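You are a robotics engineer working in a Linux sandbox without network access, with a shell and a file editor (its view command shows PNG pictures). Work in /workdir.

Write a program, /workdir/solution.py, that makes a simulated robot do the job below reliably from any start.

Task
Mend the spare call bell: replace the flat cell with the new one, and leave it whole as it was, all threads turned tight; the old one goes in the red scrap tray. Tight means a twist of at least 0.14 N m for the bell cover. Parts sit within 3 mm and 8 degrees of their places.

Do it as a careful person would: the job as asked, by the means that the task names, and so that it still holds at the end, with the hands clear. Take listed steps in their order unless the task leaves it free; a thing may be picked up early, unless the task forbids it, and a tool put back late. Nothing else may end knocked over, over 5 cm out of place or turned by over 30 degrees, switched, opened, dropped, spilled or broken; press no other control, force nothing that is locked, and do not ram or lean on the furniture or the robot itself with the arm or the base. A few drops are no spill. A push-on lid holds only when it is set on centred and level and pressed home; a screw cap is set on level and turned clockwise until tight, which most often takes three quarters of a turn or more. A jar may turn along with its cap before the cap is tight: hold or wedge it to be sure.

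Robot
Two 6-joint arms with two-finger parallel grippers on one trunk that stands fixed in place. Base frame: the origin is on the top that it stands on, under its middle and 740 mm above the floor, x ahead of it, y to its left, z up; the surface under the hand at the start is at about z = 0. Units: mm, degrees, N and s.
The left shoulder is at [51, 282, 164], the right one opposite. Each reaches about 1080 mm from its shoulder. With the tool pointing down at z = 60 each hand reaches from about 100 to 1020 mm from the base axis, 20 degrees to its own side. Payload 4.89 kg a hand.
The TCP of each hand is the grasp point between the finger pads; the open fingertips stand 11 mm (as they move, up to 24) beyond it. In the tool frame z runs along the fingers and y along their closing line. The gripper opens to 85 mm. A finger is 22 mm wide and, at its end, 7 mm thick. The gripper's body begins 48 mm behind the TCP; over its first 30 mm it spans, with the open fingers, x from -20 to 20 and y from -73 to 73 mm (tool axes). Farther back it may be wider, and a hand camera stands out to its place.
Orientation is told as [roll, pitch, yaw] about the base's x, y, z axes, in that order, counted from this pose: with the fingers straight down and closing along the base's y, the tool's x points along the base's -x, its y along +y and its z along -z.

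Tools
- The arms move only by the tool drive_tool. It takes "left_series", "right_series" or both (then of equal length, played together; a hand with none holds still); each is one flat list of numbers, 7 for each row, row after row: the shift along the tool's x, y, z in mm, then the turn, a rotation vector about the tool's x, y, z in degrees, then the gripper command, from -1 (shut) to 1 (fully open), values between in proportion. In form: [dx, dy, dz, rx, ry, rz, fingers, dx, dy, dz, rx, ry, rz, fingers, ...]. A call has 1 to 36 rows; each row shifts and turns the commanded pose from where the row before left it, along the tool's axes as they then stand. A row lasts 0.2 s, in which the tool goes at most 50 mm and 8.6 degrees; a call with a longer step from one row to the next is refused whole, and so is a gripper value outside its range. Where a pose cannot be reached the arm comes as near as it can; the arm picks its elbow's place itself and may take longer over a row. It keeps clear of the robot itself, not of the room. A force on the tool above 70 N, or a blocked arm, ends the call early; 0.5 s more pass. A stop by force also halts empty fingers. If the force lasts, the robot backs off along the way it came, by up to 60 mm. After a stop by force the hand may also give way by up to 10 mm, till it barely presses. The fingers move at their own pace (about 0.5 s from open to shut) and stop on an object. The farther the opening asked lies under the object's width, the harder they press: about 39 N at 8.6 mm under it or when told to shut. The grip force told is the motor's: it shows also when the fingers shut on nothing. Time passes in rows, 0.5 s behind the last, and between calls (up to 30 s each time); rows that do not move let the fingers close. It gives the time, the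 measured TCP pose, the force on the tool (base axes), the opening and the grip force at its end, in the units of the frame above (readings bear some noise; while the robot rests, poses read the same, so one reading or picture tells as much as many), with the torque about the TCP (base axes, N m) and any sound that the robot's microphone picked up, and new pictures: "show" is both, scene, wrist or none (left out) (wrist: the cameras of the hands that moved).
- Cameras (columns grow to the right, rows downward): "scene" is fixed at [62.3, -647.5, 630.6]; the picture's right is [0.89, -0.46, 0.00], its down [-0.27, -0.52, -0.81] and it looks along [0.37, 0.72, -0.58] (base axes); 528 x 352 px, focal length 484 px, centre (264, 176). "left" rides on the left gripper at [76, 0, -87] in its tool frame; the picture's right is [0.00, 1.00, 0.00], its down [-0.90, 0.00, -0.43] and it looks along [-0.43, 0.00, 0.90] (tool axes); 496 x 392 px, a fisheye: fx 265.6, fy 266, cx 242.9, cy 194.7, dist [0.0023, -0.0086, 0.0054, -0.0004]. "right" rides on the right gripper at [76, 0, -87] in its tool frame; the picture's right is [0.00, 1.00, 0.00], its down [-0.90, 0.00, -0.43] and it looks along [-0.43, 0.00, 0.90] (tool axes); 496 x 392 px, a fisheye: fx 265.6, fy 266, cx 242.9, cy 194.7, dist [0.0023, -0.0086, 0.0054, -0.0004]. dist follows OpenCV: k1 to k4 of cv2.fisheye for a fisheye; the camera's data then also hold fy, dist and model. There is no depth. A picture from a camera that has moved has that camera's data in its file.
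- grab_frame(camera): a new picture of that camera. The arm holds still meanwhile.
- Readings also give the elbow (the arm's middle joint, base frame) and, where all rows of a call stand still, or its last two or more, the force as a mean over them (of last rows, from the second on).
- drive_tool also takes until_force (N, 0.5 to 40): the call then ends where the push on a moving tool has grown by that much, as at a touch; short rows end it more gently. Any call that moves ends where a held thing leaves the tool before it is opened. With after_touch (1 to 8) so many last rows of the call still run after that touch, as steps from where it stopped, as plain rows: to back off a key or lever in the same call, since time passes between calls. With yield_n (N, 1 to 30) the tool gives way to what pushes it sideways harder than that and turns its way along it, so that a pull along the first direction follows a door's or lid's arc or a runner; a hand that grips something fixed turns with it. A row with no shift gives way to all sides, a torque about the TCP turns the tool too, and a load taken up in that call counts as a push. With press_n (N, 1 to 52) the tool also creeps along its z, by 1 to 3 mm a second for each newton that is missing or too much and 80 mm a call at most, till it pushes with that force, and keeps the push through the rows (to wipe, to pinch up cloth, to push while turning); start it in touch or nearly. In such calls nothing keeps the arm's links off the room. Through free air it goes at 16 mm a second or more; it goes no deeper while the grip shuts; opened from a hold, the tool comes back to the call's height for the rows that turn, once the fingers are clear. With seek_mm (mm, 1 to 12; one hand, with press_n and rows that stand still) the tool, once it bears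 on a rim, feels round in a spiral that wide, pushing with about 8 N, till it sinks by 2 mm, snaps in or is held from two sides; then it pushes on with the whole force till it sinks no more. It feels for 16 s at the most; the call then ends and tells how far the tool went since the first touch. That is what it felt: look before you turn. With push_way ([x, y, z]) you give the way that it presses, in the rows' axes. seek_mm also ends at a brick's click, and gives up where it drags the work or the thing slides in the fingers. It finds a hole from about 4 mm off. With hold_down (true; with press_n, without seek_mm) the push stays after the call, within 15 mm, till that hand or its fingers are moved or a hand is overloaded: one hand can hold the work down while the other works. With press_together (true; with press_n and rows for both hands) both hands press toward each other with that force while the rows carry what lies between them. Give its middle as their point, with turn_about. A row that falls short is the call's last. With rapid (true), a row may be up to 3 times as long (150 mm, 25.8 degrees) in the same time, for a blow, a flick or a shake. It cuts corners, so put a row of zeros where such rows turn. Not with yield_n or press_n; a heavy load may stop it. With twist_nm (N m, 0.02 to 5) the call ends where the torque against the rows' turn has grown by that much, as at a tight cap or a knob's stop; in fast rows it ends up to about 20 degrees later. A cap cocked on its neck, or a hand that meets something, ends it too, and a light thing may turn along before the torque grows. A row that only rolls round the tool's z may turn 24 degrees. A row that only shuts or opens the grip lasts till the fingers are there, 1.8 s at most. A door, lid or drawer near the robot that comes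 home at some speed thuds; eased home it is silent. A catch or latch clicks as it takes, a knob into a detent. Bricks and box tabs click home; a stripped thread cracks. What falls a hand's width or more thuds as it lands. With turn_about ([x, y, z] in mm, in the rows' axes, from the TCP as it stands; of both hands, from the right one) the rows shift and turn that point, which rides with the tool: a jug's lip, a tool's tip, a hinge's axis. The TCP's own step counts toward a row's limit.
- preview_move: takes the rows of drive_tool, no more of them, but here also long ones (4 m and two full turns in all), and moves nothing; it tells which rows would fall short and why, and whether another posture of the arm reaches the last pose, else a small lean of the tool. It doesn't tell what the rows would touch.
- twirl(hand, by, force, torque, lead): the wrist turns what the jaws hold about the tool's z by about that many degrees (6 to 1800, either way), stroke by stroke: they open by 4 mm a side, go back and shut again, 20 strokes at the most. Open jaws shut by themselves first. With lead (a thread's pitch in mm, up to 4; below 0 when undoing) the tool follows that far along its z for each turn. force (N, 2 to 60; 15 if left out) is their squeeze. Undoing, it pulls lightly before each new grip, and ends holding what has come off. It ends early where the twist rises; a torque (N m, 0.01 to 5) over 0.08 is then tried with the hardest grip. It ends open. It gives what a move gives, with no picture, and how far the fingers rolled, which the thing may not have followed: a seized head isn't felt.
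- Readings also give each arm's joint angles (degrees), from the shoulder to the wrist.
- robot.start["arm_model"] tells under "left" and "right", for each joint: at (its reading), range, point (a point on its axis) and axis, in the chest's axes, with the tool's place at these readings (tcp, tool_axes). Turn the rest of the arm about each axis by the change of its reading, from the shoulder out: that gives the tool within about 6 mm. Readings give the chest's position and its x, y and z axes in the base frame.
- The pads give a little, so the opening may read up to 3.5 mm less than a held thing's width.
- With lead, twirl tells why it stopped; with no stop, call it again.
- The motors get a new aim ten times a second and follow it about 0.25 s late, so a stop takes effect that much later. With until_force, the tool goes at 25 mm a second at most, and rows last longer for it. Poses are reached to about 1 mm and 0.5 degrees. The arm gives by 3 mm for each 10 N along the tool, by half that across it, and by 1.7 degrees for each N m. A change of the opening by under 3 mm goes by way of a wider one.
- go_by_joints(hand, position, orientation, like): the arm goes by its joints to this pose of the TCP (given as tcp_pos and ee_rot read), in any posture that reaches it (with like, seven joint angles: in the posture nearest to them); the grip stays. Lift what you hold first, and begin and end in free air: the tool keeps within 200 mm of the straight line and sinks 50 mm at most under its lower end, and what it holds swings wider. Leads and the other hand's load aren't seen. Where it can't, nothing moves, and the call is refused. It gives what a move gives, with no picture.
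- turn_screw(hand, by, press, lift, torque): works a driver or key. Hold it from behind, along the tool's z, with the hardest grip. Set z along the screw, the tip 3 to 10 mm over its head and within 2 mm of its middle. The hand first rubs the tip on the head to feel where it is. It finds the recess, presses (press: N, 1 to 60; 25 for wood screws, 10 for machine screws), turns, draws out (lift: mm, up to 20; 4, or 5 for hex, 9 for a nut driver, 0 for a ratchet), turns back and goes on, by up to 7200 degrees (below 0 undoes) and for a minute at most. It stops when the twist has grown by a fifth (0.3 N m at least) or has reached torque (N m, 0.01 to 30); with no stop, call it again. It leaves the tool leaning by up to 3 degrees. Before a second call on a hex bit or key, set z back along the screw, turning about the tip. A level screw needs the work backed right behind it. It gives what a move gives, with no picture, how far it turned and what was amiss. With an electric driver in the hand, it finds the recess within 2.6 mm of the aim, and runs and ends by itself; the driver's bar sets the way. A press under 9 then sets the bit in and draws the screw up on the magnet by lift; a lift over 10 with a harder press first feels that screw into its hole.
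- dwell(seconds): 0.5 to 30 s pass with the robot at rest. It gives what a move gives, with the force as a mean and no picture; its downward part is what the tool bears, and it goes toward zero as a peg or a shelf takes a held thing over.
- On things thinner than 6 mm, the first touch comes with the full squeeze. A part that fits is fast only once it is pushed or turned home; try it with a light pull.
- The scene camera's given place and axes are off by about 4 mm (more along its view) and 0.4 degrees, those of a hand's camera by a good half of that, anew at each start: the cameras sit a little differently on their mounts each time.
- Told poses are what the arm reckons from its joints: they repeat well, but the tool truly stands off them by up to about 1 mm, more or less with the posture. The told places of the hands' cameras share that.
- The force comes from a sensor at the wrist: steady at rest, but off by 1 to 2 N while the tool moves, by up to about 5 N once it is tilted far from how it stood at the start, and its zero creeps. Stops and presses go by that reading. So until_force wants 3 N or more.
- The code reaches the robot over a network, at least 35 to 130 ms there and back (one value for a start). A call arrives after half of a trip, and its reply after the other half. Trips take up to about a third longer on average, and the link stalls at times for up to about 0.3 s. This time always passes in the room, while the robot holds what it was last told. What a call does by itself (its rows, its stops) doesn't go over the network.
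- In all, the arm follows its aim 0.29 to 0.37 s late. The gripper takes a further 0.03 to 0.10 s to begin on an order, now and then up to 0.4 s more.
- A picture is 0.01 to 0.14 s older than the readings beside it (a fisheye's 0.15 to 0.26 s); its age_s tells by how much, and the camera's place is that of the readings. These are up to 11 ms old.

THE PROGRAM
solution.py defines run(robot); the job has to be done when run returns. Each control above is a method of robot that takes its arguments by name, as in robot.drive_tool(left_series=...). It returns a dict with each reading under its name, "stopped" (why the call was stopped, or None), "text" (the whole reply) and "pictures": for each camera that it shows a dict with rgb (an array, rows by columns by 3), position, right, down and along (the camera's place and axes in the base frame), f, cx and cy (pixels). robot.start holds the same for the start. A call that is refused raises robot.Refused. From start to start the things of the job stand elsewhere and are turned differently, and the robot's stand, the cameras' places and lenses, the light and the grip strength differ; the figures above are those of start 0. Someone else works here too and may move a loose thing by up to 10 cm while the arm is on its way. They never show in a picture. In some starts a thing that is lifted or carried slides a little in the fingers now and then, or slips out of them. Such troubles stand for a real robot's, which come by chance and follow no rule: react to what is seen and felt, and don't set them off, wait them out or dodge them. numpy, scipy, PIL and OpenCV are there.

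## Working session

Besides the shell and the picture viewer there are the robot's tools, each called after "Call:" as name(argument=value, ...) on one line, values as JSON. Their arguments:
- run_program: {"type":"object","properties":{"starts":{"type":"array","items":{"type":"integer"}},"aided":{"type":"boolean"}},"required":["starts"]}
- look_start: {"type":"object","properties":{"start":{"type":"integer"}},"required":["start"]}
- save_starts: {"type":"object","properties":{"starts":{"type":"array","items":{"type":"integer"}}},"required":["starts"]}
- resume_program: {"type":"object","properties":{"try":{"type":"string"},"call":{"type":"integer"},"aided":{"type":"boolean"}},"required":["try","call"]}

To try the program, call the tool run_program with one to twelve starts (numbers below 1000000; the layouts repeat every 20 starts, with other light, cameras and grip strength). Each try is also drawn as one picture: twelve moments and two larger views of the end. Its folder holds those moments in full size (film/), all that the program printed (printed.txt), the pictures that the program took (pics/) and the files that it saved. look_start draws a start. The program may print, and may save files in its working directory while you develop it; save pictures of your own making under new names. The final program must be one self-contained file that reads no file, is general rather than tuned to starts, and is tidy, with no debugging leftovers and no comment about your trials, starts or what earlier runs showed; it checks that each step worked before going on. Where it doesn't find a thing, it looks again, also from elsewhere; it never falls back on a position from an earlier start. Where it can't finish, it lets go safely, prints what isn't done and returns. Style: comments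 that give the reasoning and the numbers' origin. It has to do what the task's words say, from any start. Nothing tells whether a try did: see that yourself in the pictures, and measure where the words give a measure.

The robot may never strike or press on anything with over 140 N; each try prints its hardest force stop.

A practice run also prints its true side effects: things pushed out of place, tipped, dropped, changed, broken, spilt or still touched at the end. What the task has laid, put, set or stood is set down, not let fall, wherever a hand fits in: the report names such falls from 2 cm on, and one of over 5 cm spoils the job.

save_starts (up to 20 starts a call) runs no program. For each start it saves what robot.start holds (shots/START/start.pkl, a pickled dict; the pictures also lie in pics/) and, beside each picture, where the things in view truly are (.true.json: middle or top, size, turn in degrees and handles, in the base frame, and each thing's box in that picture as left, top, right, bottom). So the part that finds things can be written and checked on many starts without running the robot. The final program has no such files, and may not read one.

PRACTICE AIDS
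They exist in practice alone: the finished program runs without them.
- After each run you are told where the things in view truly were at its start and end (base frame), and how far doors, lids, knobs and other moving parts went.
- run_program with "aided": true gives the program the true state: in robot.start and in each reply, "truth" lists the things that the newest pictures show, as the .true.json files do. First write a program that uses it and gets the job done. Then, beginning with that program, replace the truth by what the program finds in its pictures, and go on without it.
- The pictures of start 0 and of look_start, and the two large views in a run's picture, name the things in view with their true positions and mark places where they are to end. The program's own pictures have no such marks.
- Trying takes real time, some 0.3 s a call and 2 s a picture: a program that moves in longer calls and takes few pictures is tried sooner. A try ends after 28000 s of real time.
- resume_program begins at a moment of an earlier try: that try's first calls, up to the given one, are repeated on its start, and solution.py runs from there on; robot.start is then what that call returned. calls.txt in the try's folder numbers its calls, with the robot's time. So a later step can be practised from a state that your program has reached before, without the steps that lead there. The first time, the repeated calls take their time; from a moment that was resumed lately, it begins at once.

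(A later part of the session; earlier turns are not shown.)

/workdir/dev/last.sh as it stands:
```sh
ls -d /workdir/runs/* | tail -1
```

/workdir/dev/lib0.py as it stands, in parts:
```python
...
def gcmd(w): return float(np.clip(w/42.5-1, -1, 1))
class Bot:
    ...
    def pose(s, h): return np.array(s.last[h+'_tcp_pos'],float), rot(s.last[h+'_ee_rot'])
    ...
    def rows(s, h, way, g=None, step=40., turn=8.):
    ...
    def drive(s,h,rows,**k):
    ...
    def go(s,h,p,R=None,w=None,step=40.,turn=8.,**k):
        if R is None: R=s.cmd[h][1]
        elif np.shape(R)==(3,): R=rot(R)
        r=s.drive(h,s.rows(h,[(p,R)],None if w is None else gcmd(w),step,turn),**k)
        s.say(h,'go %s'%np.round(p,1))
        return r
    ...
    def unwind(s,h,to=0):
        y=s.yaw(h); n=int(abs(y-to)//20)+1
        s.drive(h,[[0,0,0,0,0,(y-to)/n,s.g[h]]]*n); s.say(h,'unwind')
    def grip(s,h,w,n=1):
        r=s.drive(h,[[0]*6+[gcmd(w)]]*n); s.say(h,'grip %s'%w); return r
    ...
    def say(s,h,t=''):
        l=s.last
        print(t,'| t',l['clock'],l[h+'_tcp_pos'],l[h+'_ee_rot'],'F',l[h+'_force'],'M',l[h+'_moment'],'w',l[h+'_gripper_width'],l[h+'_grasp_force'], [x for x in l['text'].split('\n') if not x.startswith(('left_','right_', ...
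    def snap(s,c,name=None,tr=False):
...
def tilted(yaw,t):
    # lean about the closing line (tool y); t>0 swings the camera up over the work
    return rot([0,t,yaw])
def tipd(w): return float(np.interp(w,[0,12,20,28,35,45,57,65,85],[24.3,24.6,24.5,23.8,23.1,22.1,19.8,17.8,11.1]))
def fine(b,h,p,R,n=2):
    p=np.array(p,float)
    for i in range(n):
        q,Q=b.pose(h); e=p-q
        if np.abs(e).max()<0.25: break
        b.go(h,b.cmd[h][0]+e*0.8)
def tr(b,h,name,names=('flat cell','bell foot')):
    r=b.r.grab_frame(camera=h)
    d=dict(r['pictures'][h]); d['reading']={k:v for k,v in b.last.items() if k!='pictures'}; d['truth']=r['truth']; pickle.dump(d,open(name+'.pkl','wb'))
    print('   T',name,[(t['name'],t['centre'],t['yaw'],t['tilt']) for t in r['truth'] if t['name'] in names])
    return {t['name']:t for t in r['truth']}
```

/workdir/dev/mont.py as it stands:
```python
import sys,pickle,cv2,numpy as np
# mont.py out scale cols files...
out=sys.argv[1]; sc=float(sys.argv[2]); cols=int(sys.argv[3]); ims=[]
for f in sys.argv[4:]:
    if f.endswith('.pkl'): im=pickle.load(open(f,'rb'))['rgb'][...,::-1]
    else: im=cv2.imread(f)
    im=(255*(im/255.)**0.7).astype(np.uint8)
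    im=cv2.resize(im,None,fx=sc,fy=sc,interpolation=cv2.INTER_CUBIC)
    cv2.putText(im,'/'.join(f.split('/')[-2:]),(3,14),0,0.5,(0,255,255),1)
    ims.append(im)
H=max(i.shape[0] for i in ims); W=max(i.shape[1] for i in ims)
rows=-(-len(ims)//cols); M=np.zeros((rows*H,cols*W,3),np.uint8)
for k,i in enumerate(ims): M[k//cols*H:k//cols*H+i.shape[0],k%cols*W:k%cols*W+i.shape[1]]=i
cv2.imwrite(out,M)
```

Call:
resume_program(try="007_start0", call=73, aided=true)

```text
start 0: the program ran to its end; ended at 179 s after 28 calls; force stops 0; side effects: bell foot was pushed out of place; picture: runs/010_start0/film.png
truly, at the start (base frame, mm): bell key middle [255.0, 0.0, 49.0], turned -90.0 degrees; new cell middle [297.0, -100.0, 5.0], turned -45.0 degrees; bell cover middle [255.0, 0.0, 34.0], turned -90.0 degrees; red scrap tray top [235.0, 200.0, 4.0], turned -90.0 degrees; bell leaflet middle [502.0, -70.0, 133.0], turned -71.0 degrees; scrap tray middle [235.0, 200.0, 15.0], turned -90.0 degrees
truly, at the end (base frame, mm): switch board middle [172.0, 108.0, 7.0], turned -84.0 degrees; bell key middle [160.0, 40.0, 7.0], turned -87.0 degrees; new cell middle [297.0, -100.0, 5.0], turned -45.0 degrees; bell cover middle [161.0, -61.0, 14.0], turned 90.0 degrees; flat cell middle [237.0, 203.0, 17.0], turned -89.0 degrees; red scrap tray top [235.0, 200.0, 4.0], turned -90.0 degrees; cell rest middle [235.0, -160.0, 5.0], turned -90.0 degrees; scrap tray middle [235.0, 200.0, 15.0], turned -90.0 degrees; bell foot middle [237.0, 204.0, 16.0], turned -90.0 degrees; bell leaflet middle [502.0, -70.0, 133.0], turned -71.0 degrees
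 foot', [255.0, -1.0, 24.0], -90.0, 0)]
grip 5 | t 160.5 [255.5, -9.8, 49.6] [0.2, 44.9, -89.7] F [0.2, 1.1, 0.4] M [-0.11, -0.07, -0.08] w 9.6 25.6 []
   T t1 [('flat cell', [256.0, -1.0, 25.0], -89.0, 0), ('bell foot', [255.0, -1.0, 24.0], -90.0, 0)]
go [255.8  -9.4  53.6] | t 162.0 [255.5, -9.7, 53.3] [0.2, 44.8, -89.7] F [0.3, 1.2, -1.6] M [-0.07, -0.03, -0.02] w 9.6 26.4 []
   T t2 [('flat cell', [256.0, -1.0, 29.0], -89.0, 0), ('bell foot', [255.0, -1.0, 28.0], -90.0, 0)]
go [255.8  -9.4  73.6] | t 164.1 [255.4, -10.4, 74.0] [0.2, 44.9, -89.7] F [0.3, 0.7, -2.0] M [-0.02, -0.01, -0.02] w 9.6 26.5 []
   T t3 [('flat cell', [256.0, -2.0, 50.0], -89.0, 0), ('bell foot', [255.0, -1.0, 48.0], -90.0, 0)]
go [235.  190.4  90.2] | t 166.0 [234.0, 189.5, 90.5] [-0.1, 45.0, -90.2] F [0.1, 0.0, -0.8] M [-0.04, -0.03, -0.04] w 9.6 25.8 []
   T t4 [('flat cell', [234.0, 198.0, 66.0], -90.0, 0), ('bell foot', [234.0, 199.0, 65.0], -90.0, 0)]
go [235.  195.4  45.2] | t 167.7 [234.4, 194.9, 45.4] [-0.1, 45.2, -90.2] F [0.6, 1.2, -1.3] M [-0.1, 0.01, 0.02] w 9.6 26.0 []
go [235.  195.4  27.2] | t 169.2 [234.2, 194.6, 41.7] [-0.1, 45.2, -90.2] F [0.5, 1.2, 0.1] M [-0.17, -0.03, -0.01] w 9.6 26.0 ["stopped in row 4 (right hand): the force on the tool changed by as much as was asked; the commanded pose now lies on the row's line, as far along as the tool got"]
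   T t5 [('flat cell', [234.0, 204.0, 17.0], -90.0, 0), ('bell foot', [234.0, 204.0, 16.0], -90.0, 0)]
grip 18 | t 170.3 [234.2, 194.6, 41.6] [-0.1, 45.2, -90.2] F [0.4, 1.6, -0.2] M [-0.18, -0.03, -0.01] w 18.4 0.1 []
go [235.  195.4  90.2] | t 171.9 [235.9, 195.5, 90.0] [-0.1, 45.2, -90.2] F [0.6, 1.2, -0.5] M [-0.14, 0.02, 0.01] w 18.4 0.0 []
   T t6 [('flat cell', [237.0, 203.0, 17.0], -89.0, 0), ('bell foot', [237.0, 204.0, 16.0], -90.0, 0)]
go [280   0 100] | t 175.2 [281.3, 0.2, 101.2] [0.0, 0.1, 0.0] F [0.4, 0.2, -0.4] M [-0.03, 0.05, 0.01] w 85.1 0.0 []
go [280   0  45] | t 176.8 [281.2, 0.3, 45.7] [-0.1, 25.0, -0.2] F [0.4, 0.4, 0.9] M [-0.1, 0.02, 0.04] w 85.1 0.0 []
   T t7 [('flat cell', [237.0, 203.0, 17.0], -89.0, 0), ('bell foot', [237.0, 204.0, 16.0], -90.0, 0)]
go [255   0  45] | t 178.2 [256.1, 0.5, 46.2] [-0.2, -0.2, -0.2] F [0.4, 0.3, 0.1] M [-0.03, 0.07, 0.0] w 85.1 0.2 []
   T t8 [('flat cell', [237.0, 203.0, 17.0], -89.0, 0), ('bell foot', [237.0, 204.0, 16.0], -90.0, 0)]
go [255   0  80] | t 179.3 [255.8, 0.1, 80.5] [-0.1, -0.1, -0.2] F [-0.7, 0.5, -0.8] M [-0.1, -0.1, 0.02] w 85.1 0.0 []
```

```bash
cd /workdir && F=$(sh dev/last.sh); echo $F; cat $F/printed.txt | cut -c1-170| head -60; python3 dev/mont.py m1.png 1.2 3 $F/*.pkl
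```

```text
/workdir/runs/010_start0
start | t 149.4 [255.4, 0.2, 80.9] [-0.1, -0.2, 90.1] F [0.3, -0.4, -0.7] M [0.07, 0.03, -0.01] w 85.1 0.1 []
grip 14 | t 150.7 [255.6, 0.3, 80.9] [-0.3, -0.1, 90.1] F [-0.4, 0.1, -0.4] M [-0.04, -0.07, 0.01] w 14.1 0.1 []
unwind | t 153.3 [255.6, 0.2, 80.4] [0.4, 0.0, -90.2] F [0.3, 0.2, 0.1] M [0.0, 0.02, 0.01] w 14.1 0.1 []
go [255.   -9.6  70.2] | t 155.2 [254.6, -9.7, 70.9] [0.3, 44.8, -89.6] F [0.3, 0.8, -0.1] M [-0.16, -0.01, -0.02] w 14.1 0.0 []
go [255.   -9.6  55.2] | t 156.0 [254.7, -9.4, 55.5] [0.1, 44.8, -89.7] F [-0.5, 1.0, -0.1] M [-0.15, -0.1, -0.08] w 14.1 0.0 []
go [255.2  -9.8  54.9] | t 156.8 [254.8, -9.4, 55.6] [0.1, 44.8, -89.8] F [-0.5, 0.8, 0.0] M [-0.14, -0.09, -0.09] w 14.1 0.1 []
go [255.4  -9.9  54.5] | t 157.7 [255.6, -9.6, 54.3] [0.1, 44.8, -89.8] F [-0.3, 1.3, 0.3] M [-0.23, -0.07, -0.09] w 14.1 0.0 []
go [255.4  -9.9  42.5] | t 159.4 [255.8, -9.4, 49.6] [0.2, 44.8, -89.7] F [0.2, 1.0, -0.2] M [-0.1, 0.01, -0.03] w 14.1 0.0 ["stopped in row 6 (right hand): the force on 
  corner at [2.55800000e+02 1.98974555e-01 2.44446763e+01]
   T t0 [('flat cell', [255.0, -1.0, 25.0], -90.0, 0), ('bell foot', [255.0, -1.0, 24.0], -90.0, 0)]
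grip 5 | t 160.5 [255.5, -9.8, 49.6] [0.2, 44.9, -89.7] F [0.2, 1.1, 0.4] M [-0.11, -0.07, -0.08] w 9.6 25.6 []
   T t1 [('flat cell', [256.0, -1.0, 25.0], -89.0, 0), ('bell foot', [255.0, -1.0, 24.0], -90.0, 0)]
go [255.8  -9.4  53.6] | t 162.0 [255.5, -9.7, 53.3] [0.2, 44.8, -89.7] F [0.3, 1.2, -1.6] M [-0.07, -0.03, -0.02] w 9.6 26.4 []
   T t2 [('flat cell', [256.0, -1.0, 29.0], -89.0, 0), ('bell foot', [255.0, -1.0, 28.0], -90.0, 0)]
go [255.8  -9.4  73.6] | t 164.1 [255.4, -10.4, 74.0] [0.2, 44.9, -89.7] F [0.3, 0.7, -2.0] M [-0.02, -0.01, -0.02] w 9.6 26.5 []
   T t3 [('flat cell', [256.0, -2.0, 50.0], -89.0, 0), ('bell foot', [255.0, -1.0, 48.0], -90.0, 0)]
go [235.  190.4  90.2] | t 166.0 [234.0, 189.5, 90.5] [-0.1, 45.0, -90.2] F [0.1, 0.0, -0.8] M [-0.04, -0.03, -0.04] w 9.6 25.8 []
   T t4 [('flat cell', [234.0, 198.0, 66.0], -90.0, 0), ('bell foot', [234.0, 199.0, 65.0], -90.0, 0)]
go [235.  195.4  45.2] | t 167.7 [234.4, 194.9, 45.4] [-0.1, 45.2, -90.2] F [0.6, 1.2, -1.3] M [-0.1, 0.01, 0.02] w 9.6 26.0 []
go [235.  195.4  27.2] | t 169.2 [234.2, 194.6, 41.7] [-0.1, 45.2, -90.2] F [0.5, 1.2, 0.1] M [-0.17, -0.03, -0.01] w 9.6 26.0 ["stopped in row 4 (right hand): the force 
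   T t5 [('flat cell', [234.0, 204.0, 17.0], -90.0, 0), ('bell foot', [234.0, 204.0, 16.0], -90.0, 0)]
grip 18 | t 170.3 [234.2, 194.6, 41.6] [-0.1, 45.2, -90.2] F [0.4, 1.6, -0.2] M [-0.18, -0.03, -0.01] w 18.4 0.1 []
go [235.  195.4  90.2] | t 171.9 [235.9, 195.5, 90.0] [-0.1, 45.2, -90.2] F [0.6, 1.2, -0.5] M [-0.14, 0.02, 0.01] w 18.4 0.0 []
   T t6 [('flat cell', [237.0, 203.0, 17.0], -89.0, 0), ('bell foot', [237.0, 204.0, 16.0], -90.0, 0)]
go [280   0 100] | t 175.2 [281.3, 0.2, 101.2] [0.0, 0.1, 0.0] F [0.4, 0.2, -0.4] M [-0.03, 0.05, 0.01] w 85.1 0.0 []
go [280   0  45] | t 176.8 [281.2, 0.3, 45.7] [-0.1, 25.0, -0.2] F [0.4, 0.4, 0.9] M [-0.1, 0.02, 0.04] w 85.1 0.0 []
   T t7 [('flat cell', [237.0, 203.0, 17.0], -89.0, 0), ('bell foot', [237.0, 204.0, 16.0], -90.0, 0)]
go [255   0  45] | t 178.2 [256.1, 0.5, 46.2] [-0.2, -0.2, -0.2] F [0.4, 0.3, 0.1] M [-0.03, 0.07, 0.0] w 85.1 0.2 []
   T t8 [('flat cell', [237.0, 203.0, 17.0], -89.0, 0), ('bell foot', [237.0, 204.0, 16.0], -90.0, 0)]
go [255   0  80] | t 179.3 [255.8, 0.1, 80.5] [-0.1, -0.1, -0.2] F [-0.7, 0.5, -0.8] M [-0.1, -0.1, 0.02] w 85.1 0.0 []
```

View /workdir/m1.png

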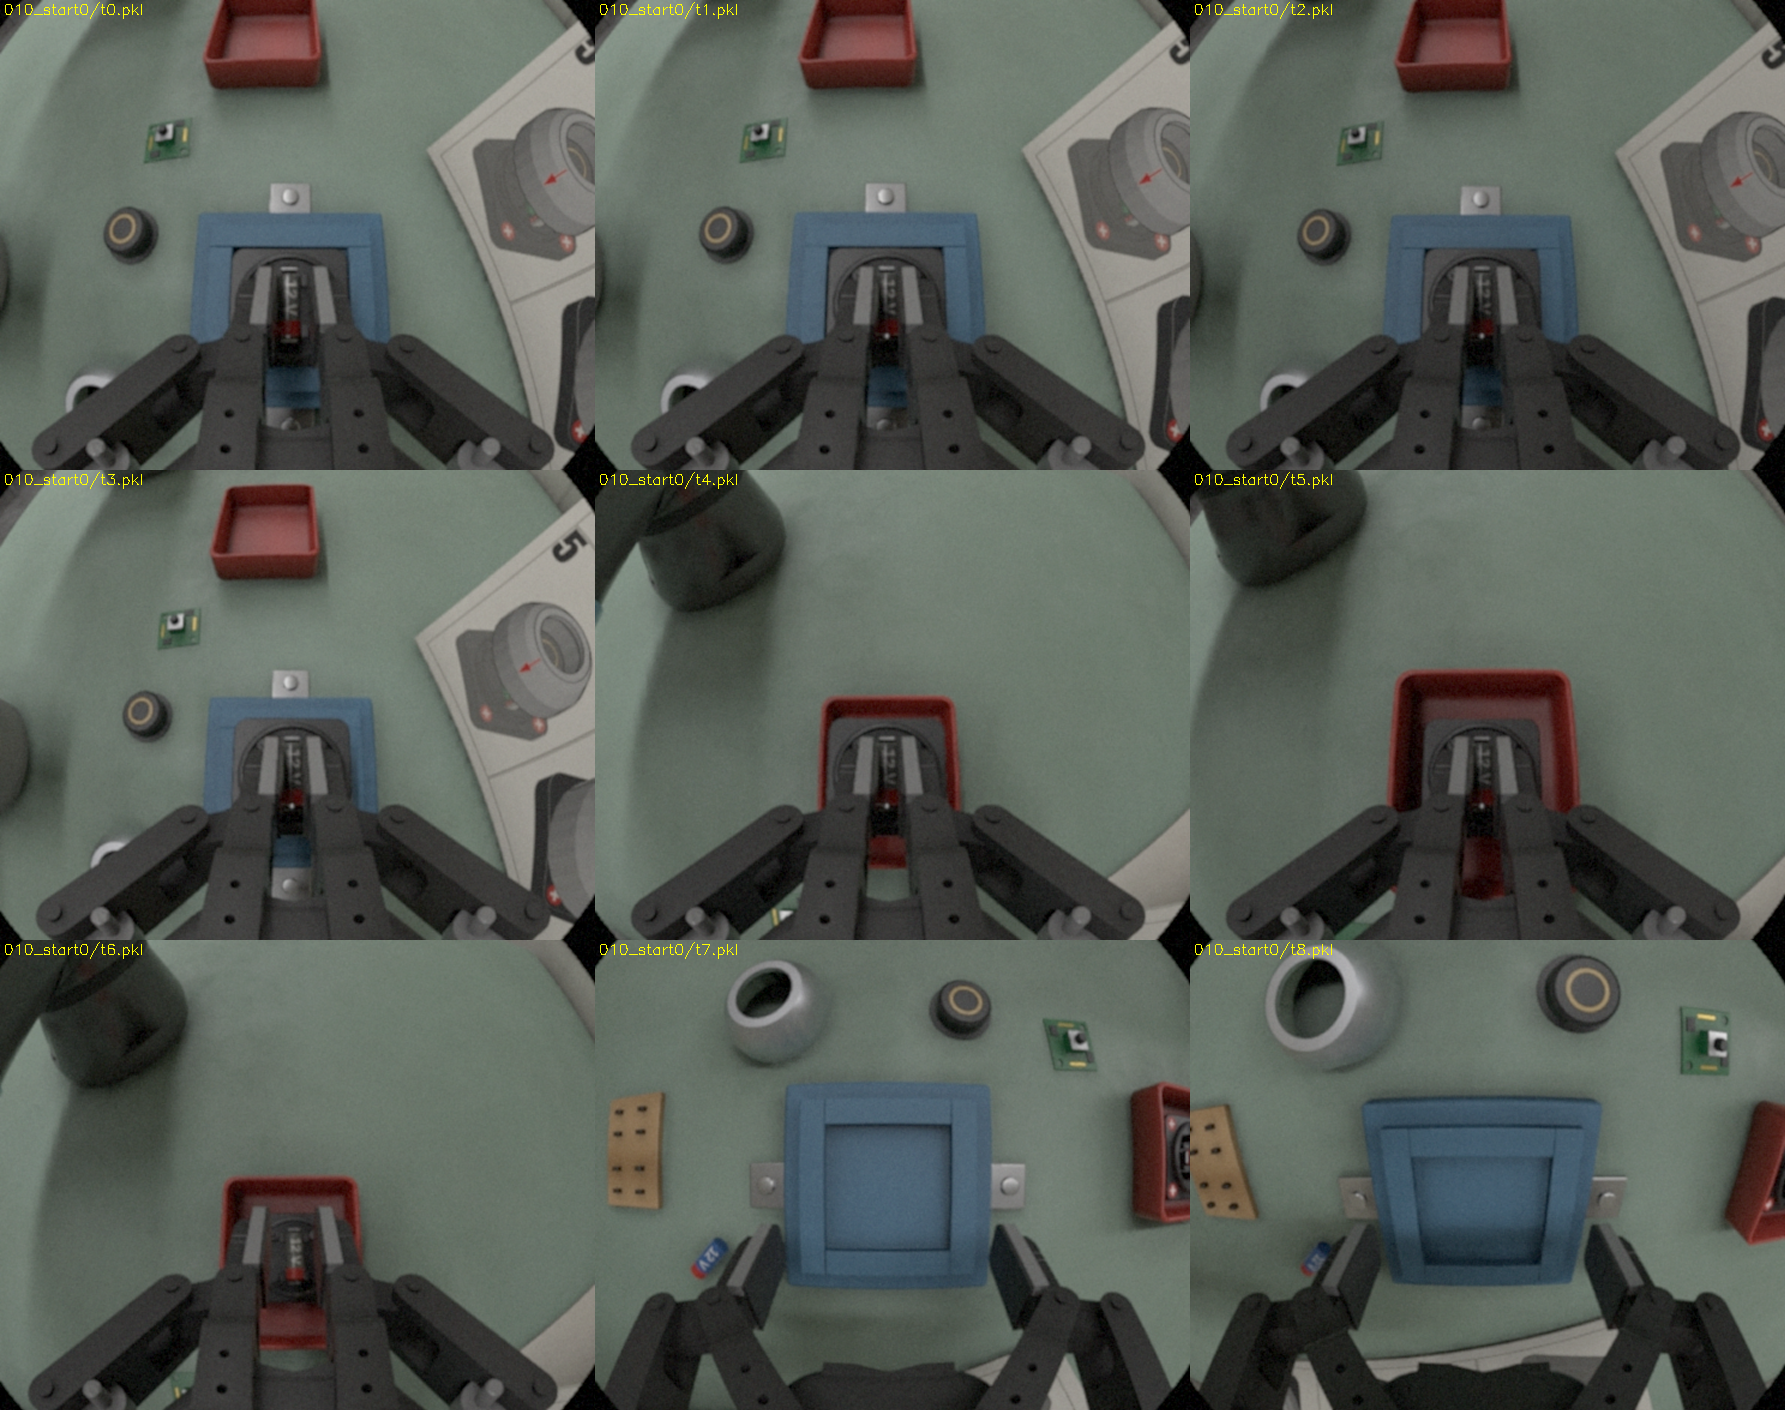

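```bash
cd /workdir && cat > dev/e1.py <<'EOF'
def run(robot):
    b=Bot(robot)
    h='right'; l='left'
    b.say(h,'start')
    b.grip(h,14)
    b.unwind(h,-90)
    w=14
    R=tilted(-90,45)
    c=R@np.array([-11,0,tipd(w)])
    b.go(h,np.array([255,0,45])-c,R,w=w)
    b.go(h,np.array([255,0,30])-c,R)
    fine(b,h,np.array([255,0,30])-c,R)
    b.go(h,b.cmd[h][0]-[0,0,12],R,step=1.5,until_force=3)
    print('  corner at',b.pose(h)[0]+c)
    b.grip(h,5)
    tr(b,h,'t1')
    wl=36
    L=tilted(-90,-40); cl=L@np.array([11,0,tipd(wl)])
    print(cl)
    b.go(l,[280,200,300],[0,0,-90],w=wl)
    b.go(l,np.array([255,120,120])-cl,L)
    b.go(l,np.array([255,40,60])-cl,L)
    b.snap('scene','s1'); b.snap(l,'l1')
    print(robot.preview_move(left_series=[float(v) for r in b.rows(l,[(np.array([255,12,36])-cl,L),(np.array([255,12,26])-cl,L)],step=5) for v in r])['text'])
    b.go(l,np.array([255,12,36])-cl,L,step=8)
    b.go(l,np.array([255,12,18])-cl,L,step=1.5,until_force=3)
    print('  left corner at',b.pose(l)[0]+cl)
    b.snap('scene','s2'); b.snap(l,'l2'); tr(b,h,'t2')
    b.drive(l,[[0]*6+[b.g[l]]]*3,press_n=15,hold_down=True,push_way=[float(v) for v in L.T@[0,0,-1]]); b.say(l,'hold')
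    for i in range(8):
        b.go(h,b.cmd[h][0]+[0,0,1],R,step=1); b.say(l,'   l')
    tr(b,h,'t3'); b.snap(l,'l3')
    b.go(h,b.cmd[h][0]+[0,-5,20],R,step=3)
    tr(b,h,'t4'); b.snap(l,'l4')
EOF
cat dev/lib0.py dev/e1.py > solution.py
```

```text
(no output)
```

Call:
resume_program(try="007_start0", call=73, aided=true)

```text
start 0: the program ran to its end; ended at 182 s after 34 calls; force stops 0; side effects: bell foot is still touched; picture: runs/011_start0/film.png
truly, at the start (base frame, mm): bell key middle [255.0, 0.0, 49.0], turned -90.0 degrees; new cell middle [297.0, -100.0, 5.0], turned -45.0 degrees; bell cover middle [255.0, 0.0, 34.0], turned -90.0 degrees; red scrap tray top [235.0, 200.0, 4.0], turned -90.0 degrees; bell leaflet middle [502.0, -70.0, 133.0], turned -71.0 degrees; scrap tray middle [235.0, 200.0, 15.0], turned -90.0 degrees
truly, at the end (base frame, mm): switch board middle [172.0, 108.0, 7.0], turned -84.0 degrees; bell key middle [160.0, 40.0, 7.0], turned -87.0 degrees; bell cover middle [161.0, -61.0, 14.0], turned 90.0 degrees; flat cell middle [256.0, -1.0, 25.0], turned -89.0 degrees; bell foot middle [256.0, -1.0, 24.0], turned -90.0 degrees; cell rest middle [235.0, -160.0, 5.0], turned -90.0 degrees; scrap tray middle [235.0, 200.0, 15.0], turned -90.0 degrees; bell leaflet middle [502.0, -70.0, 133.0], turned -71.0 degrees
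0.5] F [-1.3, 4.4, 14.5] M [0.1, 0.0, 0.08] w 37.6 3.3 []
go [255.8  -9.4  50.5] | t 173.1 [255.7, -9.9, 50.2] [0.2, 44.8, -89.7] F [0.6, 0.9, -0.7] M [-0.15, -0.01, 0.0] w 9.6 24.7 []
   l | t 173.1 [255.2, 18.5, 48.5] [0.4, -40.4, -90.5] F [-1.2, 4.2, 14.5] M [0.14, 0.01, 0.07] w 37.6 3.4 []
go [255.8  -9.4  51.5] | t 173.9 [255.8, -9.7, 53.8] [0.3, 45.1, -89.6] F [-0.8, 1.5, 7.1] M [-0.02, -0.04, -0.09] w 0.0 6.7 []
   l | t 173.9 [255.3, 18.5, 48.3] [0.4, -40.3, -90.5] F [-0.8, 3.4, 13.8] M [0.13, -0.02, 0.09] w 37.6 3.6 []
go [255.8  -9.4  52.5] | t 174.8 [255.9, -9.6, 53.9] [0.2, 45.0, -89.7] F [-0.5, 1.5, 3.6] M [-0.18, -0.07, -0.08] w 0.0 6.6 []
   l | t 174.8 [255.3, 18.5, 48.3] [0.4, -40.3, -90.5] F [-0.7, 4.2, 13.9] M [0.14, 0.03, 0.04] w 37.6 4.0 []
go [255.8  -9.4  53.5] | t 175.6 [255.9, -9.5, 54.1] [0.2, 44.9, -89.7] F [0.0, 1.7, 0.7] M [-0.15, -0.05, -0.06] w 0.0 6.7 []
   l | t 175.6 [255.3, 18.5, 48.4] [0.4, -40.3, -90.5] F [-0.6, 4.2, 14.0] M [0.13, 0.02, 0.03] w 37.6 4.2 []
go [255.8  -9.4  54.5] | t 176.4 [255.9, -9.5, 54.2] [0.2, 44.9, -89.7] F [0.1, 1.7, 0.6] M [-0.1, -0.04, -0.05] w 0.0 7.1 []
   l | t 176.4 [255.3, 18.5, 48.4] [0.4, -40.3, -90.5] F [-0.6, 4.2, 13.9] M [0.13, 0.03, 0.04] w 37.6 3.7 []
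go [255.8  -9.4  55.5] | t 177.5 [255.8, -9.5, 55.2] [0.2, 44.9, -89.8] F [0.1, 1.5, -1.2] M [-0.07, -0.02, -0.05] w 6.1 0.0 ['stopped in row 1 (right hand): the held thing left the tool; the commanded pose is now the measured one']
   l | t 177.5 [255.3, 18.5, 48.4] [0.4, -40.3, -90.5] F [-0.8, 4.0, 14.0] M [0.15, 0.01, 0.05] w 37.6 3.9 ['stopped in row 1 (right hand): the held thing left the tool; the commanded pose is now the measured one']
go [255.8  -9.5  56.2] | t 178.3 [255.8, -9.5, 56.5] [0.2, 44.9, -89.7] F [0.2, 1.4, -0.8] M [-0.1, -0.01, -0.04] w 6.1 0.0 []
   l | t 178.3 [255.3, 18.5, 48.4] [0.4, -40.3, -90.5] F [-0.8, 4.2, 14.2] M [0.15, 0.01, 0.05] w 37.6 4.3 []
go [255.8  -9.5  57.2] | t 179.2 [256.0, -9.5, 57.5] [0.1, 44.9, -89.8] F [-0.2, 1.4, -1.0] M [-0.11, -0.06, -0.06] w 6.1 0.0 []
   l | t 179.2 [255.3, 18.5, 48.3] [0.4, -40.3, -90.5] F [-0.6, 3.8, 14.0] M [0.17, 0.02, 0.05] w 37.6 4.1 []
   T t3 [('flat cell', [256.0, -1.0, 25.0], -89.0, 8), ('bell foot', [256.0, -1.0, 24.0], -90.0, 0)]
go [255.8 -14.5  77.2] | t 181.4 [256.0, -14.4, 77.6] [0.2, 44.9, -89.7] F [0.1, 1.2, -1.0] M [-0.08, -0.03, -0.04] w 6.1 0.1 []
   T t4 [('flat cell', [256.0, -1.0, 25.0], -89.0, 9), ('bell foot', [256.0, -1.0, 24.0], -90.0, 0)]
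```

```bash
cd /workdir && F=$(sh dev/last.sh); echo $F; cat $F/printed.txt | cut -c1-270| tail -n +9; python3 dev/mont.py m1.png 1.2 3 $F/*.pkl
```

```text
/workdir/runs/011_start0
  corner at [2.55800000e+02 1.98974555e-01 2.43446763e+01]
grip 5 | t 160.4 [255.5, -9.8, 49.6] [0.2, 44.9, -89.7] F [0.2, 0.8, 0.1] M [-0.12, -0.03, -0.06] w 9.6 26.2 []
   T t1 [('flat cell', [256.0, -1.0, 25.0], -89.0, 0), ('bell foot', [255.0, -1.0, 24.0], -90.0, 0)]
[ 2.60902411e-15 -6.35762615e+00 -2.46896859e+01]
go [280 200 300] | t 163.5 [279.5, 200.5, 299.4] [-0.1, 0.3, -90.2] F [0.2, -0.2, 0.2] M [0.03, 0.05, 0.0] w 36.5 0.0 []
go [255.  126.4 144.7] | t 165.2 [255.4, 126.4, 144.7] [0.2, -40.1, -90.3] F [-0.6, 0.9, 1.8] M [0.07, -0.01, 0.09] w 36.5 0.0 []
go [255.   46.4  84.7] | t 166.4 [255.2, 46.5, 84.1] [0.1, -39.9, -90.3] F [-0.3, 0.6, 2.0] M [0.11, 0.02, 0.03] w 36.5 0.2 []
every row is in reach
go [255.   18.4  60.7] | t 168.2 [254.9, 18.6, 60.1] [0.2, -40.1, -90.2] F [0.2, 0.6, 1.7] M [0.11, 0.05, 0.03] w 36.5 0.3 []
go [255.   18.4  42.7] | t 170.8 [255.1, 18.9, 49.5] [0.1, -40.1, -90.2] F [0.0, 0.7, 1.6] M [0.13, 0.04, 0.05] w 36.5 0.1 ["stopped in row 10 (left hand): the force on the tool changed by as much as was asked; the commanded pose now lies on the row's line, as far along
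  left corner at [255.1         12.54237385  24.8103141 ]
   T t2 [('flat cell', [256.0, -1.0, 25.0], -89.0, 0), ('bell foot', [255.0, -1.0, 24.0], -90.0, 0)]
hold | t 172.2 [255.2, 18.5, 48.5] [0.3, -40.4, -90.5] F [-1.3, 4.4, 14.5] M [0.1, 0.0, 0.08] w 37.6 3.3 []
go [255.8  -9.4  50.5] | t 173.1 [255.7, -9.9, 50.2] [0.2, 44.8, -89.7] F [0.6, 0.9, -0.7] M [-0.15, -0.01, 0.0] w 9.6 24.7 []
   l | t 173.1 [255.2, 18.5, 48.5] [0.4, -40.4, -90.5] F [-1.2, 4.2, 14.5] M [0.14, 0.01, 0.07] w 37.6 3.4 []
go [255.8  -9.4  51.5] | t 173.9 [255.8, -9.7, 53.8] [0.3, 45.1, -89.6] F [-0.8, 1.5, 7.1] M [-0.02, -0.04, -0.09] w 0.0 6.7 []
   l | t 173.9 [255.3, 18.5, 48.3] [0.4, -40.3, -90.5] F [-0.8, 3.4, 13.8] M [0.13, -0.02, 0.09] w 37.6 3.6 []
go [255.8  -9.4  52.5] | t 174.8 [255.9, -9.6, 53.9] [0.2, 45.0, -89.7] F [-0.5, 1.5, 3.6] M [-0.18, -0.07, -0.08] w 0.0 6.6 []
   l | t 174.8 [255.3, 18.5, 48.3] [0.4, -40.3, -90.5] F [-0.7, 4.2, 13.9] M [0.14, 0.03, 0.04] w 37.6 4.0 []
go [255.8  -9.4  53.5] | t 175.6 [255.9, -9.5, 54.1] [0.2, 44.9, -89.7] F [0.0, 1.7, 0.7] M [-0.15, -0.05, -0.06] w 0.0 6.7 []
   l | t 175.6 [255.3, 18.5, 48.4] [0.4, -40.3, -90.5] F [-0.6, 4.2, 14.0] M [0.13, 0.02, 0.03] w 37.6 4.2 []
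go [255.8  -9.4  54.5] | t 176.4 [255.9, -9.5, 54.2] [0.2, 44.9, -89.7] F [0.1, 1.7, 0.6] M [-0.1, -0.04, -0.05] w 0.0 7.1 []
   l | t 176.4 [255.3, 18.5, 48.4] [0.4, -40.3, -90.5] F [-0.6, 4.2, 13.9] M [0.13, 0.03, 0.04] w 37.6 3.7 []
go [255.8  -9.4  55.5] | t 177.5 [255.8, -9.5, 55.2] [0.2, 44.9, -89.8] F [0.1, 1.5, -1.2] M [-0.07, -0.02, -0.05] w 6.1 0.0 ['stopped in row 1 (right hand): the held thing left the tool; the commanded pose is now the measured one']
   l | t 177.5 [255.3, 18.5, 48.4] [0.4, -40.3, -90.5] F [-0.8, 4.0, 14.0] M [0.15, 0.01, 0.05] w 37.6 3.9 ['stopped in row 1 (right hand): the held thing left the tool; the commanded pose is now the measured one']
go [255.8  -9.5  56.2] | t 178.3 [255.8, -9.5, 56.5] [0.2, 44.9, -89.7] F [0.2, 1.4, -0.8] M [-0.1, -0.01, -0.04] w 6.1 0.0 []
   l | t 178.3 [255.3, 18.5, 48.4] [0.4, -40.3, -90.5] F [-0.8, 4.2, 14.2] M [0.15, 0.01, 0.05] w 37.6 4.3 []
go [255.8  -9.5  57.2] | t 179.2 [256.0, -9.5, 57.5] [0.1, 44.9, -89.8] F [-0.2, 1.4, -1.0] M [-0.11, -0.06, -0.06] w 6.1 0.0 []
   l | t 179.2 [255.3, 18.5, 48.3] [0.4, -40.3, -90.5] F [-0.6, 3.8, 14.0] M [0.17, 0.02, 0.05] w 37.6 4.1 []
   T t3 [('flat cell', [256.0, -1.0, 25.0], -89.0, 8), ('bell foot', [256.0, -1.0, 24.0], -90.0, 0)]
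go [255.8 -14.5  77.2] | t 181.4 [256.0, -14.4, 77.6] [0.2, 44.9, -89.7] F [0.1, 1.2, -1.0] M [-0.08, -0.03, -0.04] w 6.1 0.1 []
   T t4 [('flat cell', [256.0, -1.0, 25.0], -89.0, 9), ('bell foot', [256.0, -1.0, 24.0], -90.0, 0)]
```

View /workdir/m1.png

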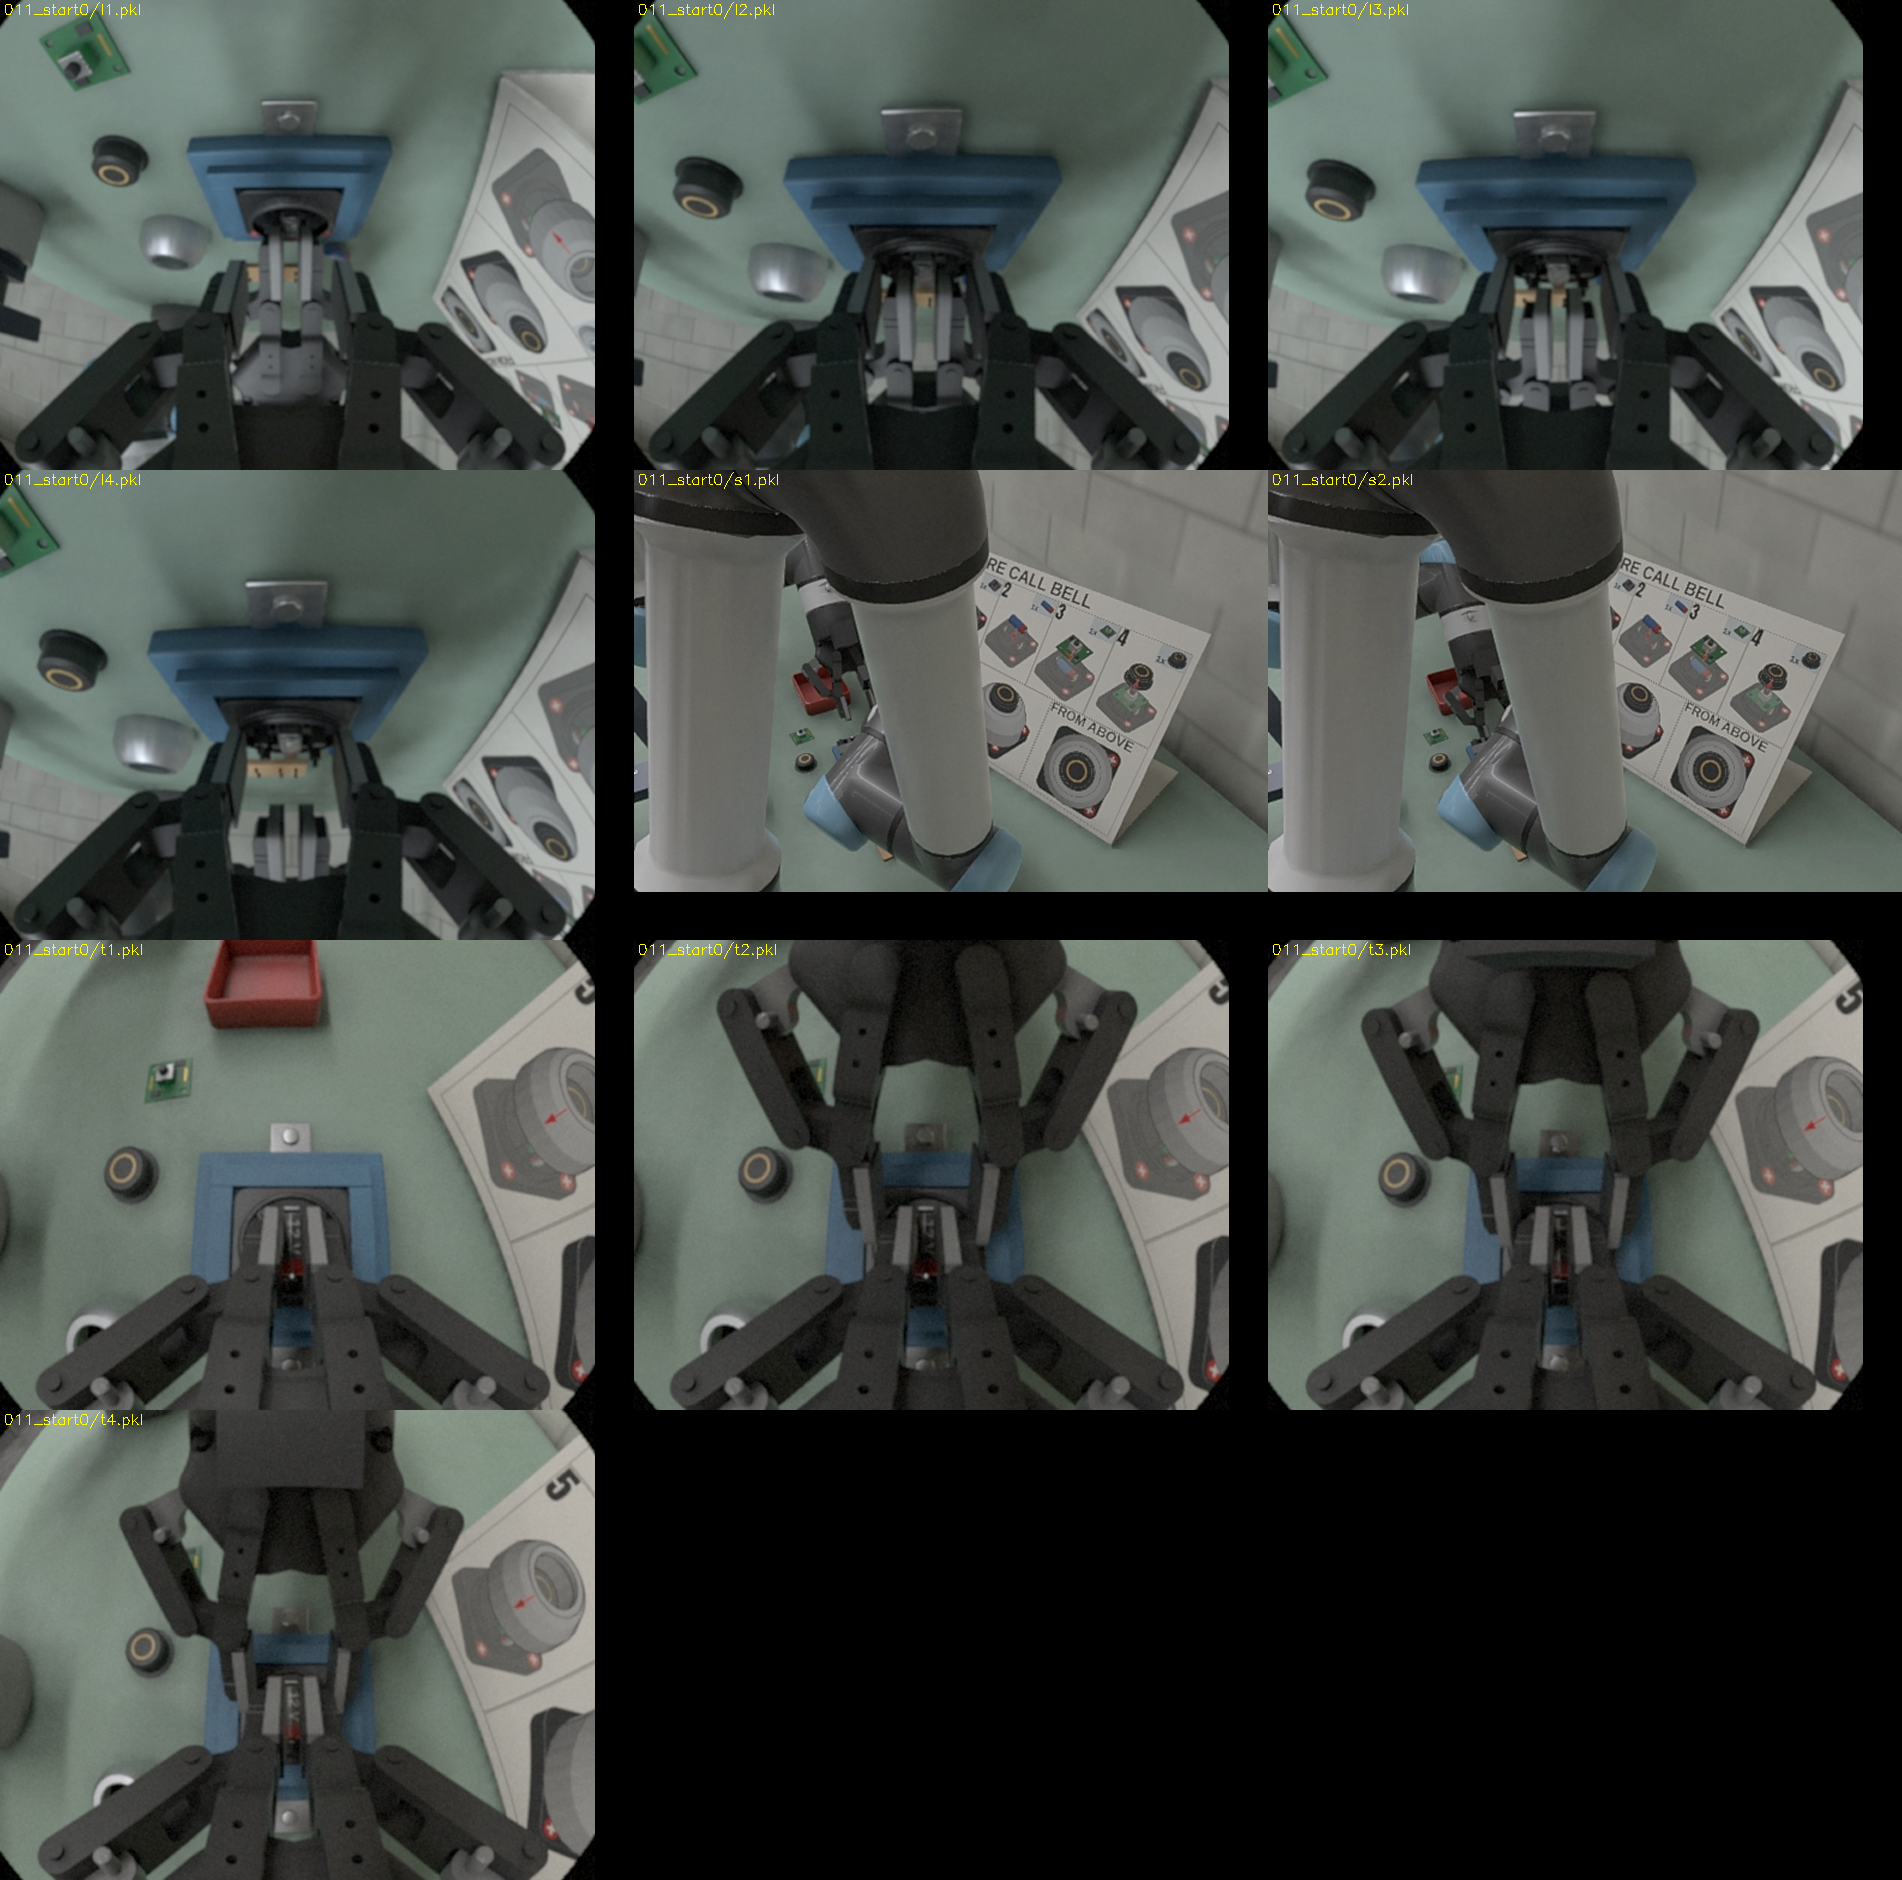

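```bash
cd /workdir && sed -n 82,90p runs/011_start0/calls.txt; cat > dev/e1.py <<'EOF'
def run(robot):
    b=Bot(robot,gcmd(5))
    h='right'; l='left'
    b.g[l]=gcmd(36)
    b.say(h,'start')
    b.grip(h,12.5)
    w=12.5
    for psi,sq in ((4,8),(4,5),(4,0),(7,5)):
        R=tilted(-90+psi,45)
        c=R@np.array([-11,0,tipd(w)])
        b.grip(h,w)
        b.go(h,np.array([255.5,-0.3,31])-c,R)
        b.go(h,b.cmd[h][0]-[0,0,12],R,step=1.5,until_force=4)
        b.go(h,b.cmd[h][0]-[0,0,1])
        print('  psi',psi,'corner at',b.pose(h)[0]+c)
        b.grip(h,sq)
        tr(b,h,'g%d_%d'%(psi,sq))
        for i in range(14):
            b.drive(h,b.rows(h,[(b.cmd[h][0]+[0,0,0.5],b.cmd[h][1])])+[[0]*6+[b.g[h]]]*2); b.say(h,'   cmd %.1f'%b.cmd[h][0][2])
            if b.last['right_gripper_width']<7: break
        T=tr(b,h,'u%d_%d'%(psi,sq))
        if T['flat cell']['centre'][2]>27: break
EOF
cat dev/lib0.py dev/e1.py > solution.py
```

```text
82 160.5 s grab_frame
83 163.5 s drive_tool
84 165.2 s drive_tool
85 166.4 s drive_tool
86 166.4 s grab_frame
87 166.5 s grab_frame
88 166.6 s preview_move
89 168.2 s drive_tool
90 170.8 s drive_tool
```

```bash
cd /workdir && sed -n 90,97p runs/011_start0/calls.txt
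```

```text
90 170.8 s drive_tool
91 170.8 s grab_frame
92 170.9 s grab_frame
93 171.0 s grab_frame
94 172.2 s drive_tool
95 173.1 s drive_tool
96 173.9 s drive_tool
97 174.8 s drive_tool
```

Call:
resume_program(try="011_start0", call=94, aided=true)

```text
start 0: the program ran to its end; ended at 218 s after 46 calls; force stops 0; side effects: bell foot is still touched; bell cell old is still touched; picture: runs/012_start0/film.png
truly, at the start (base frame, mm): bell key middle [255.0, 0.0, 49.0], turned -90.0 degrees; new cell middle [297.0, -100.0, 5.0], turned -45.0 degrees; bell cover middle [255.0, 0.0, 34.0], turned -90.0 degrees; red scrap tray top [235.0, 200.0, 4.0], turned -90.0 degrees; bell leaflet middle [502.0, -70.0, 133.0], turned -71.0 degrees; scrap tray middle [235.0, 200.0, 15.0], turned -90.0 degrees
truly, at the end (base frame, mm): switch board middle [172.0, 108.0, 7.0], turned -84.0 degrees; bell key middle [160.0, 40.0, 7.0], turned -87.0 degrees; new cell middle [297.0, -100.0, 5.0], turned -45.0 degrees; bell cover middle [161.0, -61.0, 14.0], turned 90.0 degrees; flat cell middle [256.0, -1.0, 25.0], turned -89.0 degrees; red scrap tray top [235.0, 200.0, 4.0], turned -90.0 degrees; bell foot middle [256.0, -1.0, 24.0], turned -90.0 degrees; cell rest middle [235.0, -160.0, 5.0], turned -90.0 degrees; scrap tray middle [235.0, 200.0, 15.0], turned -90.0 degrees; bell leaflet middle [502.0, -70.0, 133.0], turned -71.0 degrees
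, -0.03] w 4.5 4.0 []
   T u4_5 [('flat cell', [256.0, -1.0, 25.0], -89.0, 4), ('bell foot', [256.0, -1.0, 24.0], -90.0, 0)]
grip 12.5 | t 205.2 [256.4, -9.4, 53.6] [0.3, 45.2, -85.7] F [0.1, 1.3, -1.1] M [-0.11, -0.03, -0.05] w 12.5 0.0 []
go [256.2  -9.9  56.2] | t 206.0 [256.2, -9.6, 55.9] [0.3, 45.2, -85.7] F [-0.2, 1.3, -0.9] M [-0.13, -0.08, -0.06] w 12.5 0.1 []
go [256.2  -9.9  44.2] | t 207.6 [256.2, -10.0, 51.6] [0.3, 45.2, -85.7] F [-0.4, 1.0, -0.5] M [-0.13, -0.03, -0.03] w 12.0 0.2 ["stopped in row 5 (right hand): the force on the tool changed by as much as was asked (hand on the other arm); the commanded pose now lies on the row's line, as far along as the tool got"]
go [256.2 -10.   50.6] | t 208.5 [256.1, -9.6, 50.7] [0.3, 45.1, -85.7] F [-2.2, 0.0, 0.1] M [-0.12, 0.01, -0.04] w 12.0 0.2 []
  psi 4 corner at [ 2.55429485e+02 -1.11821093e-02  2.55314180e+01]
grip 0 | t 209.5 [257.3, -9.8, 53.9] [0.4, 45.5, -85.5] F [-1.0, 1.6, 8.3] M [-0.03, 0.02, 0.01] w 0.0 28.5 []
   T g4_0 [('flat cell', [256.0, -1.0, 25.0], -89.0, 9), ('bell foot', [256.0, -1.0, 24.0], -90.0, 0)]
   cmd 51.1 | t 210.8 [257.3, -9.8, 53.9] [0.4, 45.5, -85.6] F [-1.2, 1.5, 8.1] M [0.02, 0.01, -0.01] w 0.0 28.9 []
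   T u4_0 [('flat cell', [256.0, -1.0, 25.0], -89.0, 9), ('bell foot', [256.0, -1.0, 24.0], -90.0, 0)]
grip 12.5 | t 212.3 [257.1, -10.1, 54.2] [0.4, 45.5, -85.5] F [-1.4, 0.7, -0.8] M [-0.15, -0.02, -0.02] w 12.8 0.1 []
go [256.7  -9.8  56.2] | t 213.3 [257.7, -9.9, 56.2] [-0.7, 45.0, -83.7] F [0.0, 0.8, -0.7] M [-0.11, 0.0, -0.01] w 12.8 0.0 []
go [256.7  -9.8  44.2] | t 214.7 [256.7, -9.2, 53.2] [-0.8, 45.0, -83.7] F [-0.6, 1.1, -0.1] M [-0.22, -0.06, 0.0] w 12.8 0.1 ["stopped in row 4 (right hand): the force on the tool changed by as much as was asked (hand on the other arm); the commanded pose now lies on the row's line, as far along as the tool got"]
go [256.7  -9.2  52.2] | t 215.6 [256.8, -9.9, 52.9] [-0.8, 45.1, -83.7] F [-2.8, 0.8, 1.6] M [-0.16, -0.08, -0.03] w 12.5 0.1 []
  psi 7 corner at [255.6285635   -0.35941532  27.73141801]
grip 5 | t 216.8 [257.1, -9.3, 52.9] [-0.6, 45.0, -83.6] F [-0.4, 1.8, 1.2] M [-0.12, 0.0, -0.01] w 5.1 1.0 []
   T g7_5 [('flat cell', [256.0, -1.0, 25.0], -89.0, 9), ('bell foot', [256.0, -1.0, 24.0], -90.0, 0)]
   cmd 52.7 | t 218.1 [257.1, -9.3, 52.9] [-0.6, 45.0, -83.6] F [0.2, 1.8, 1.3] M [-0.1, 0.05, 0.04] w 5.1 1.2 []
   T u7_5 [('flat cell', [256.0, -1.0, 25.0], -89.0, 9), ('bell foot', [256.0, -1.0, 24.0], -90.0, 0)]
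```

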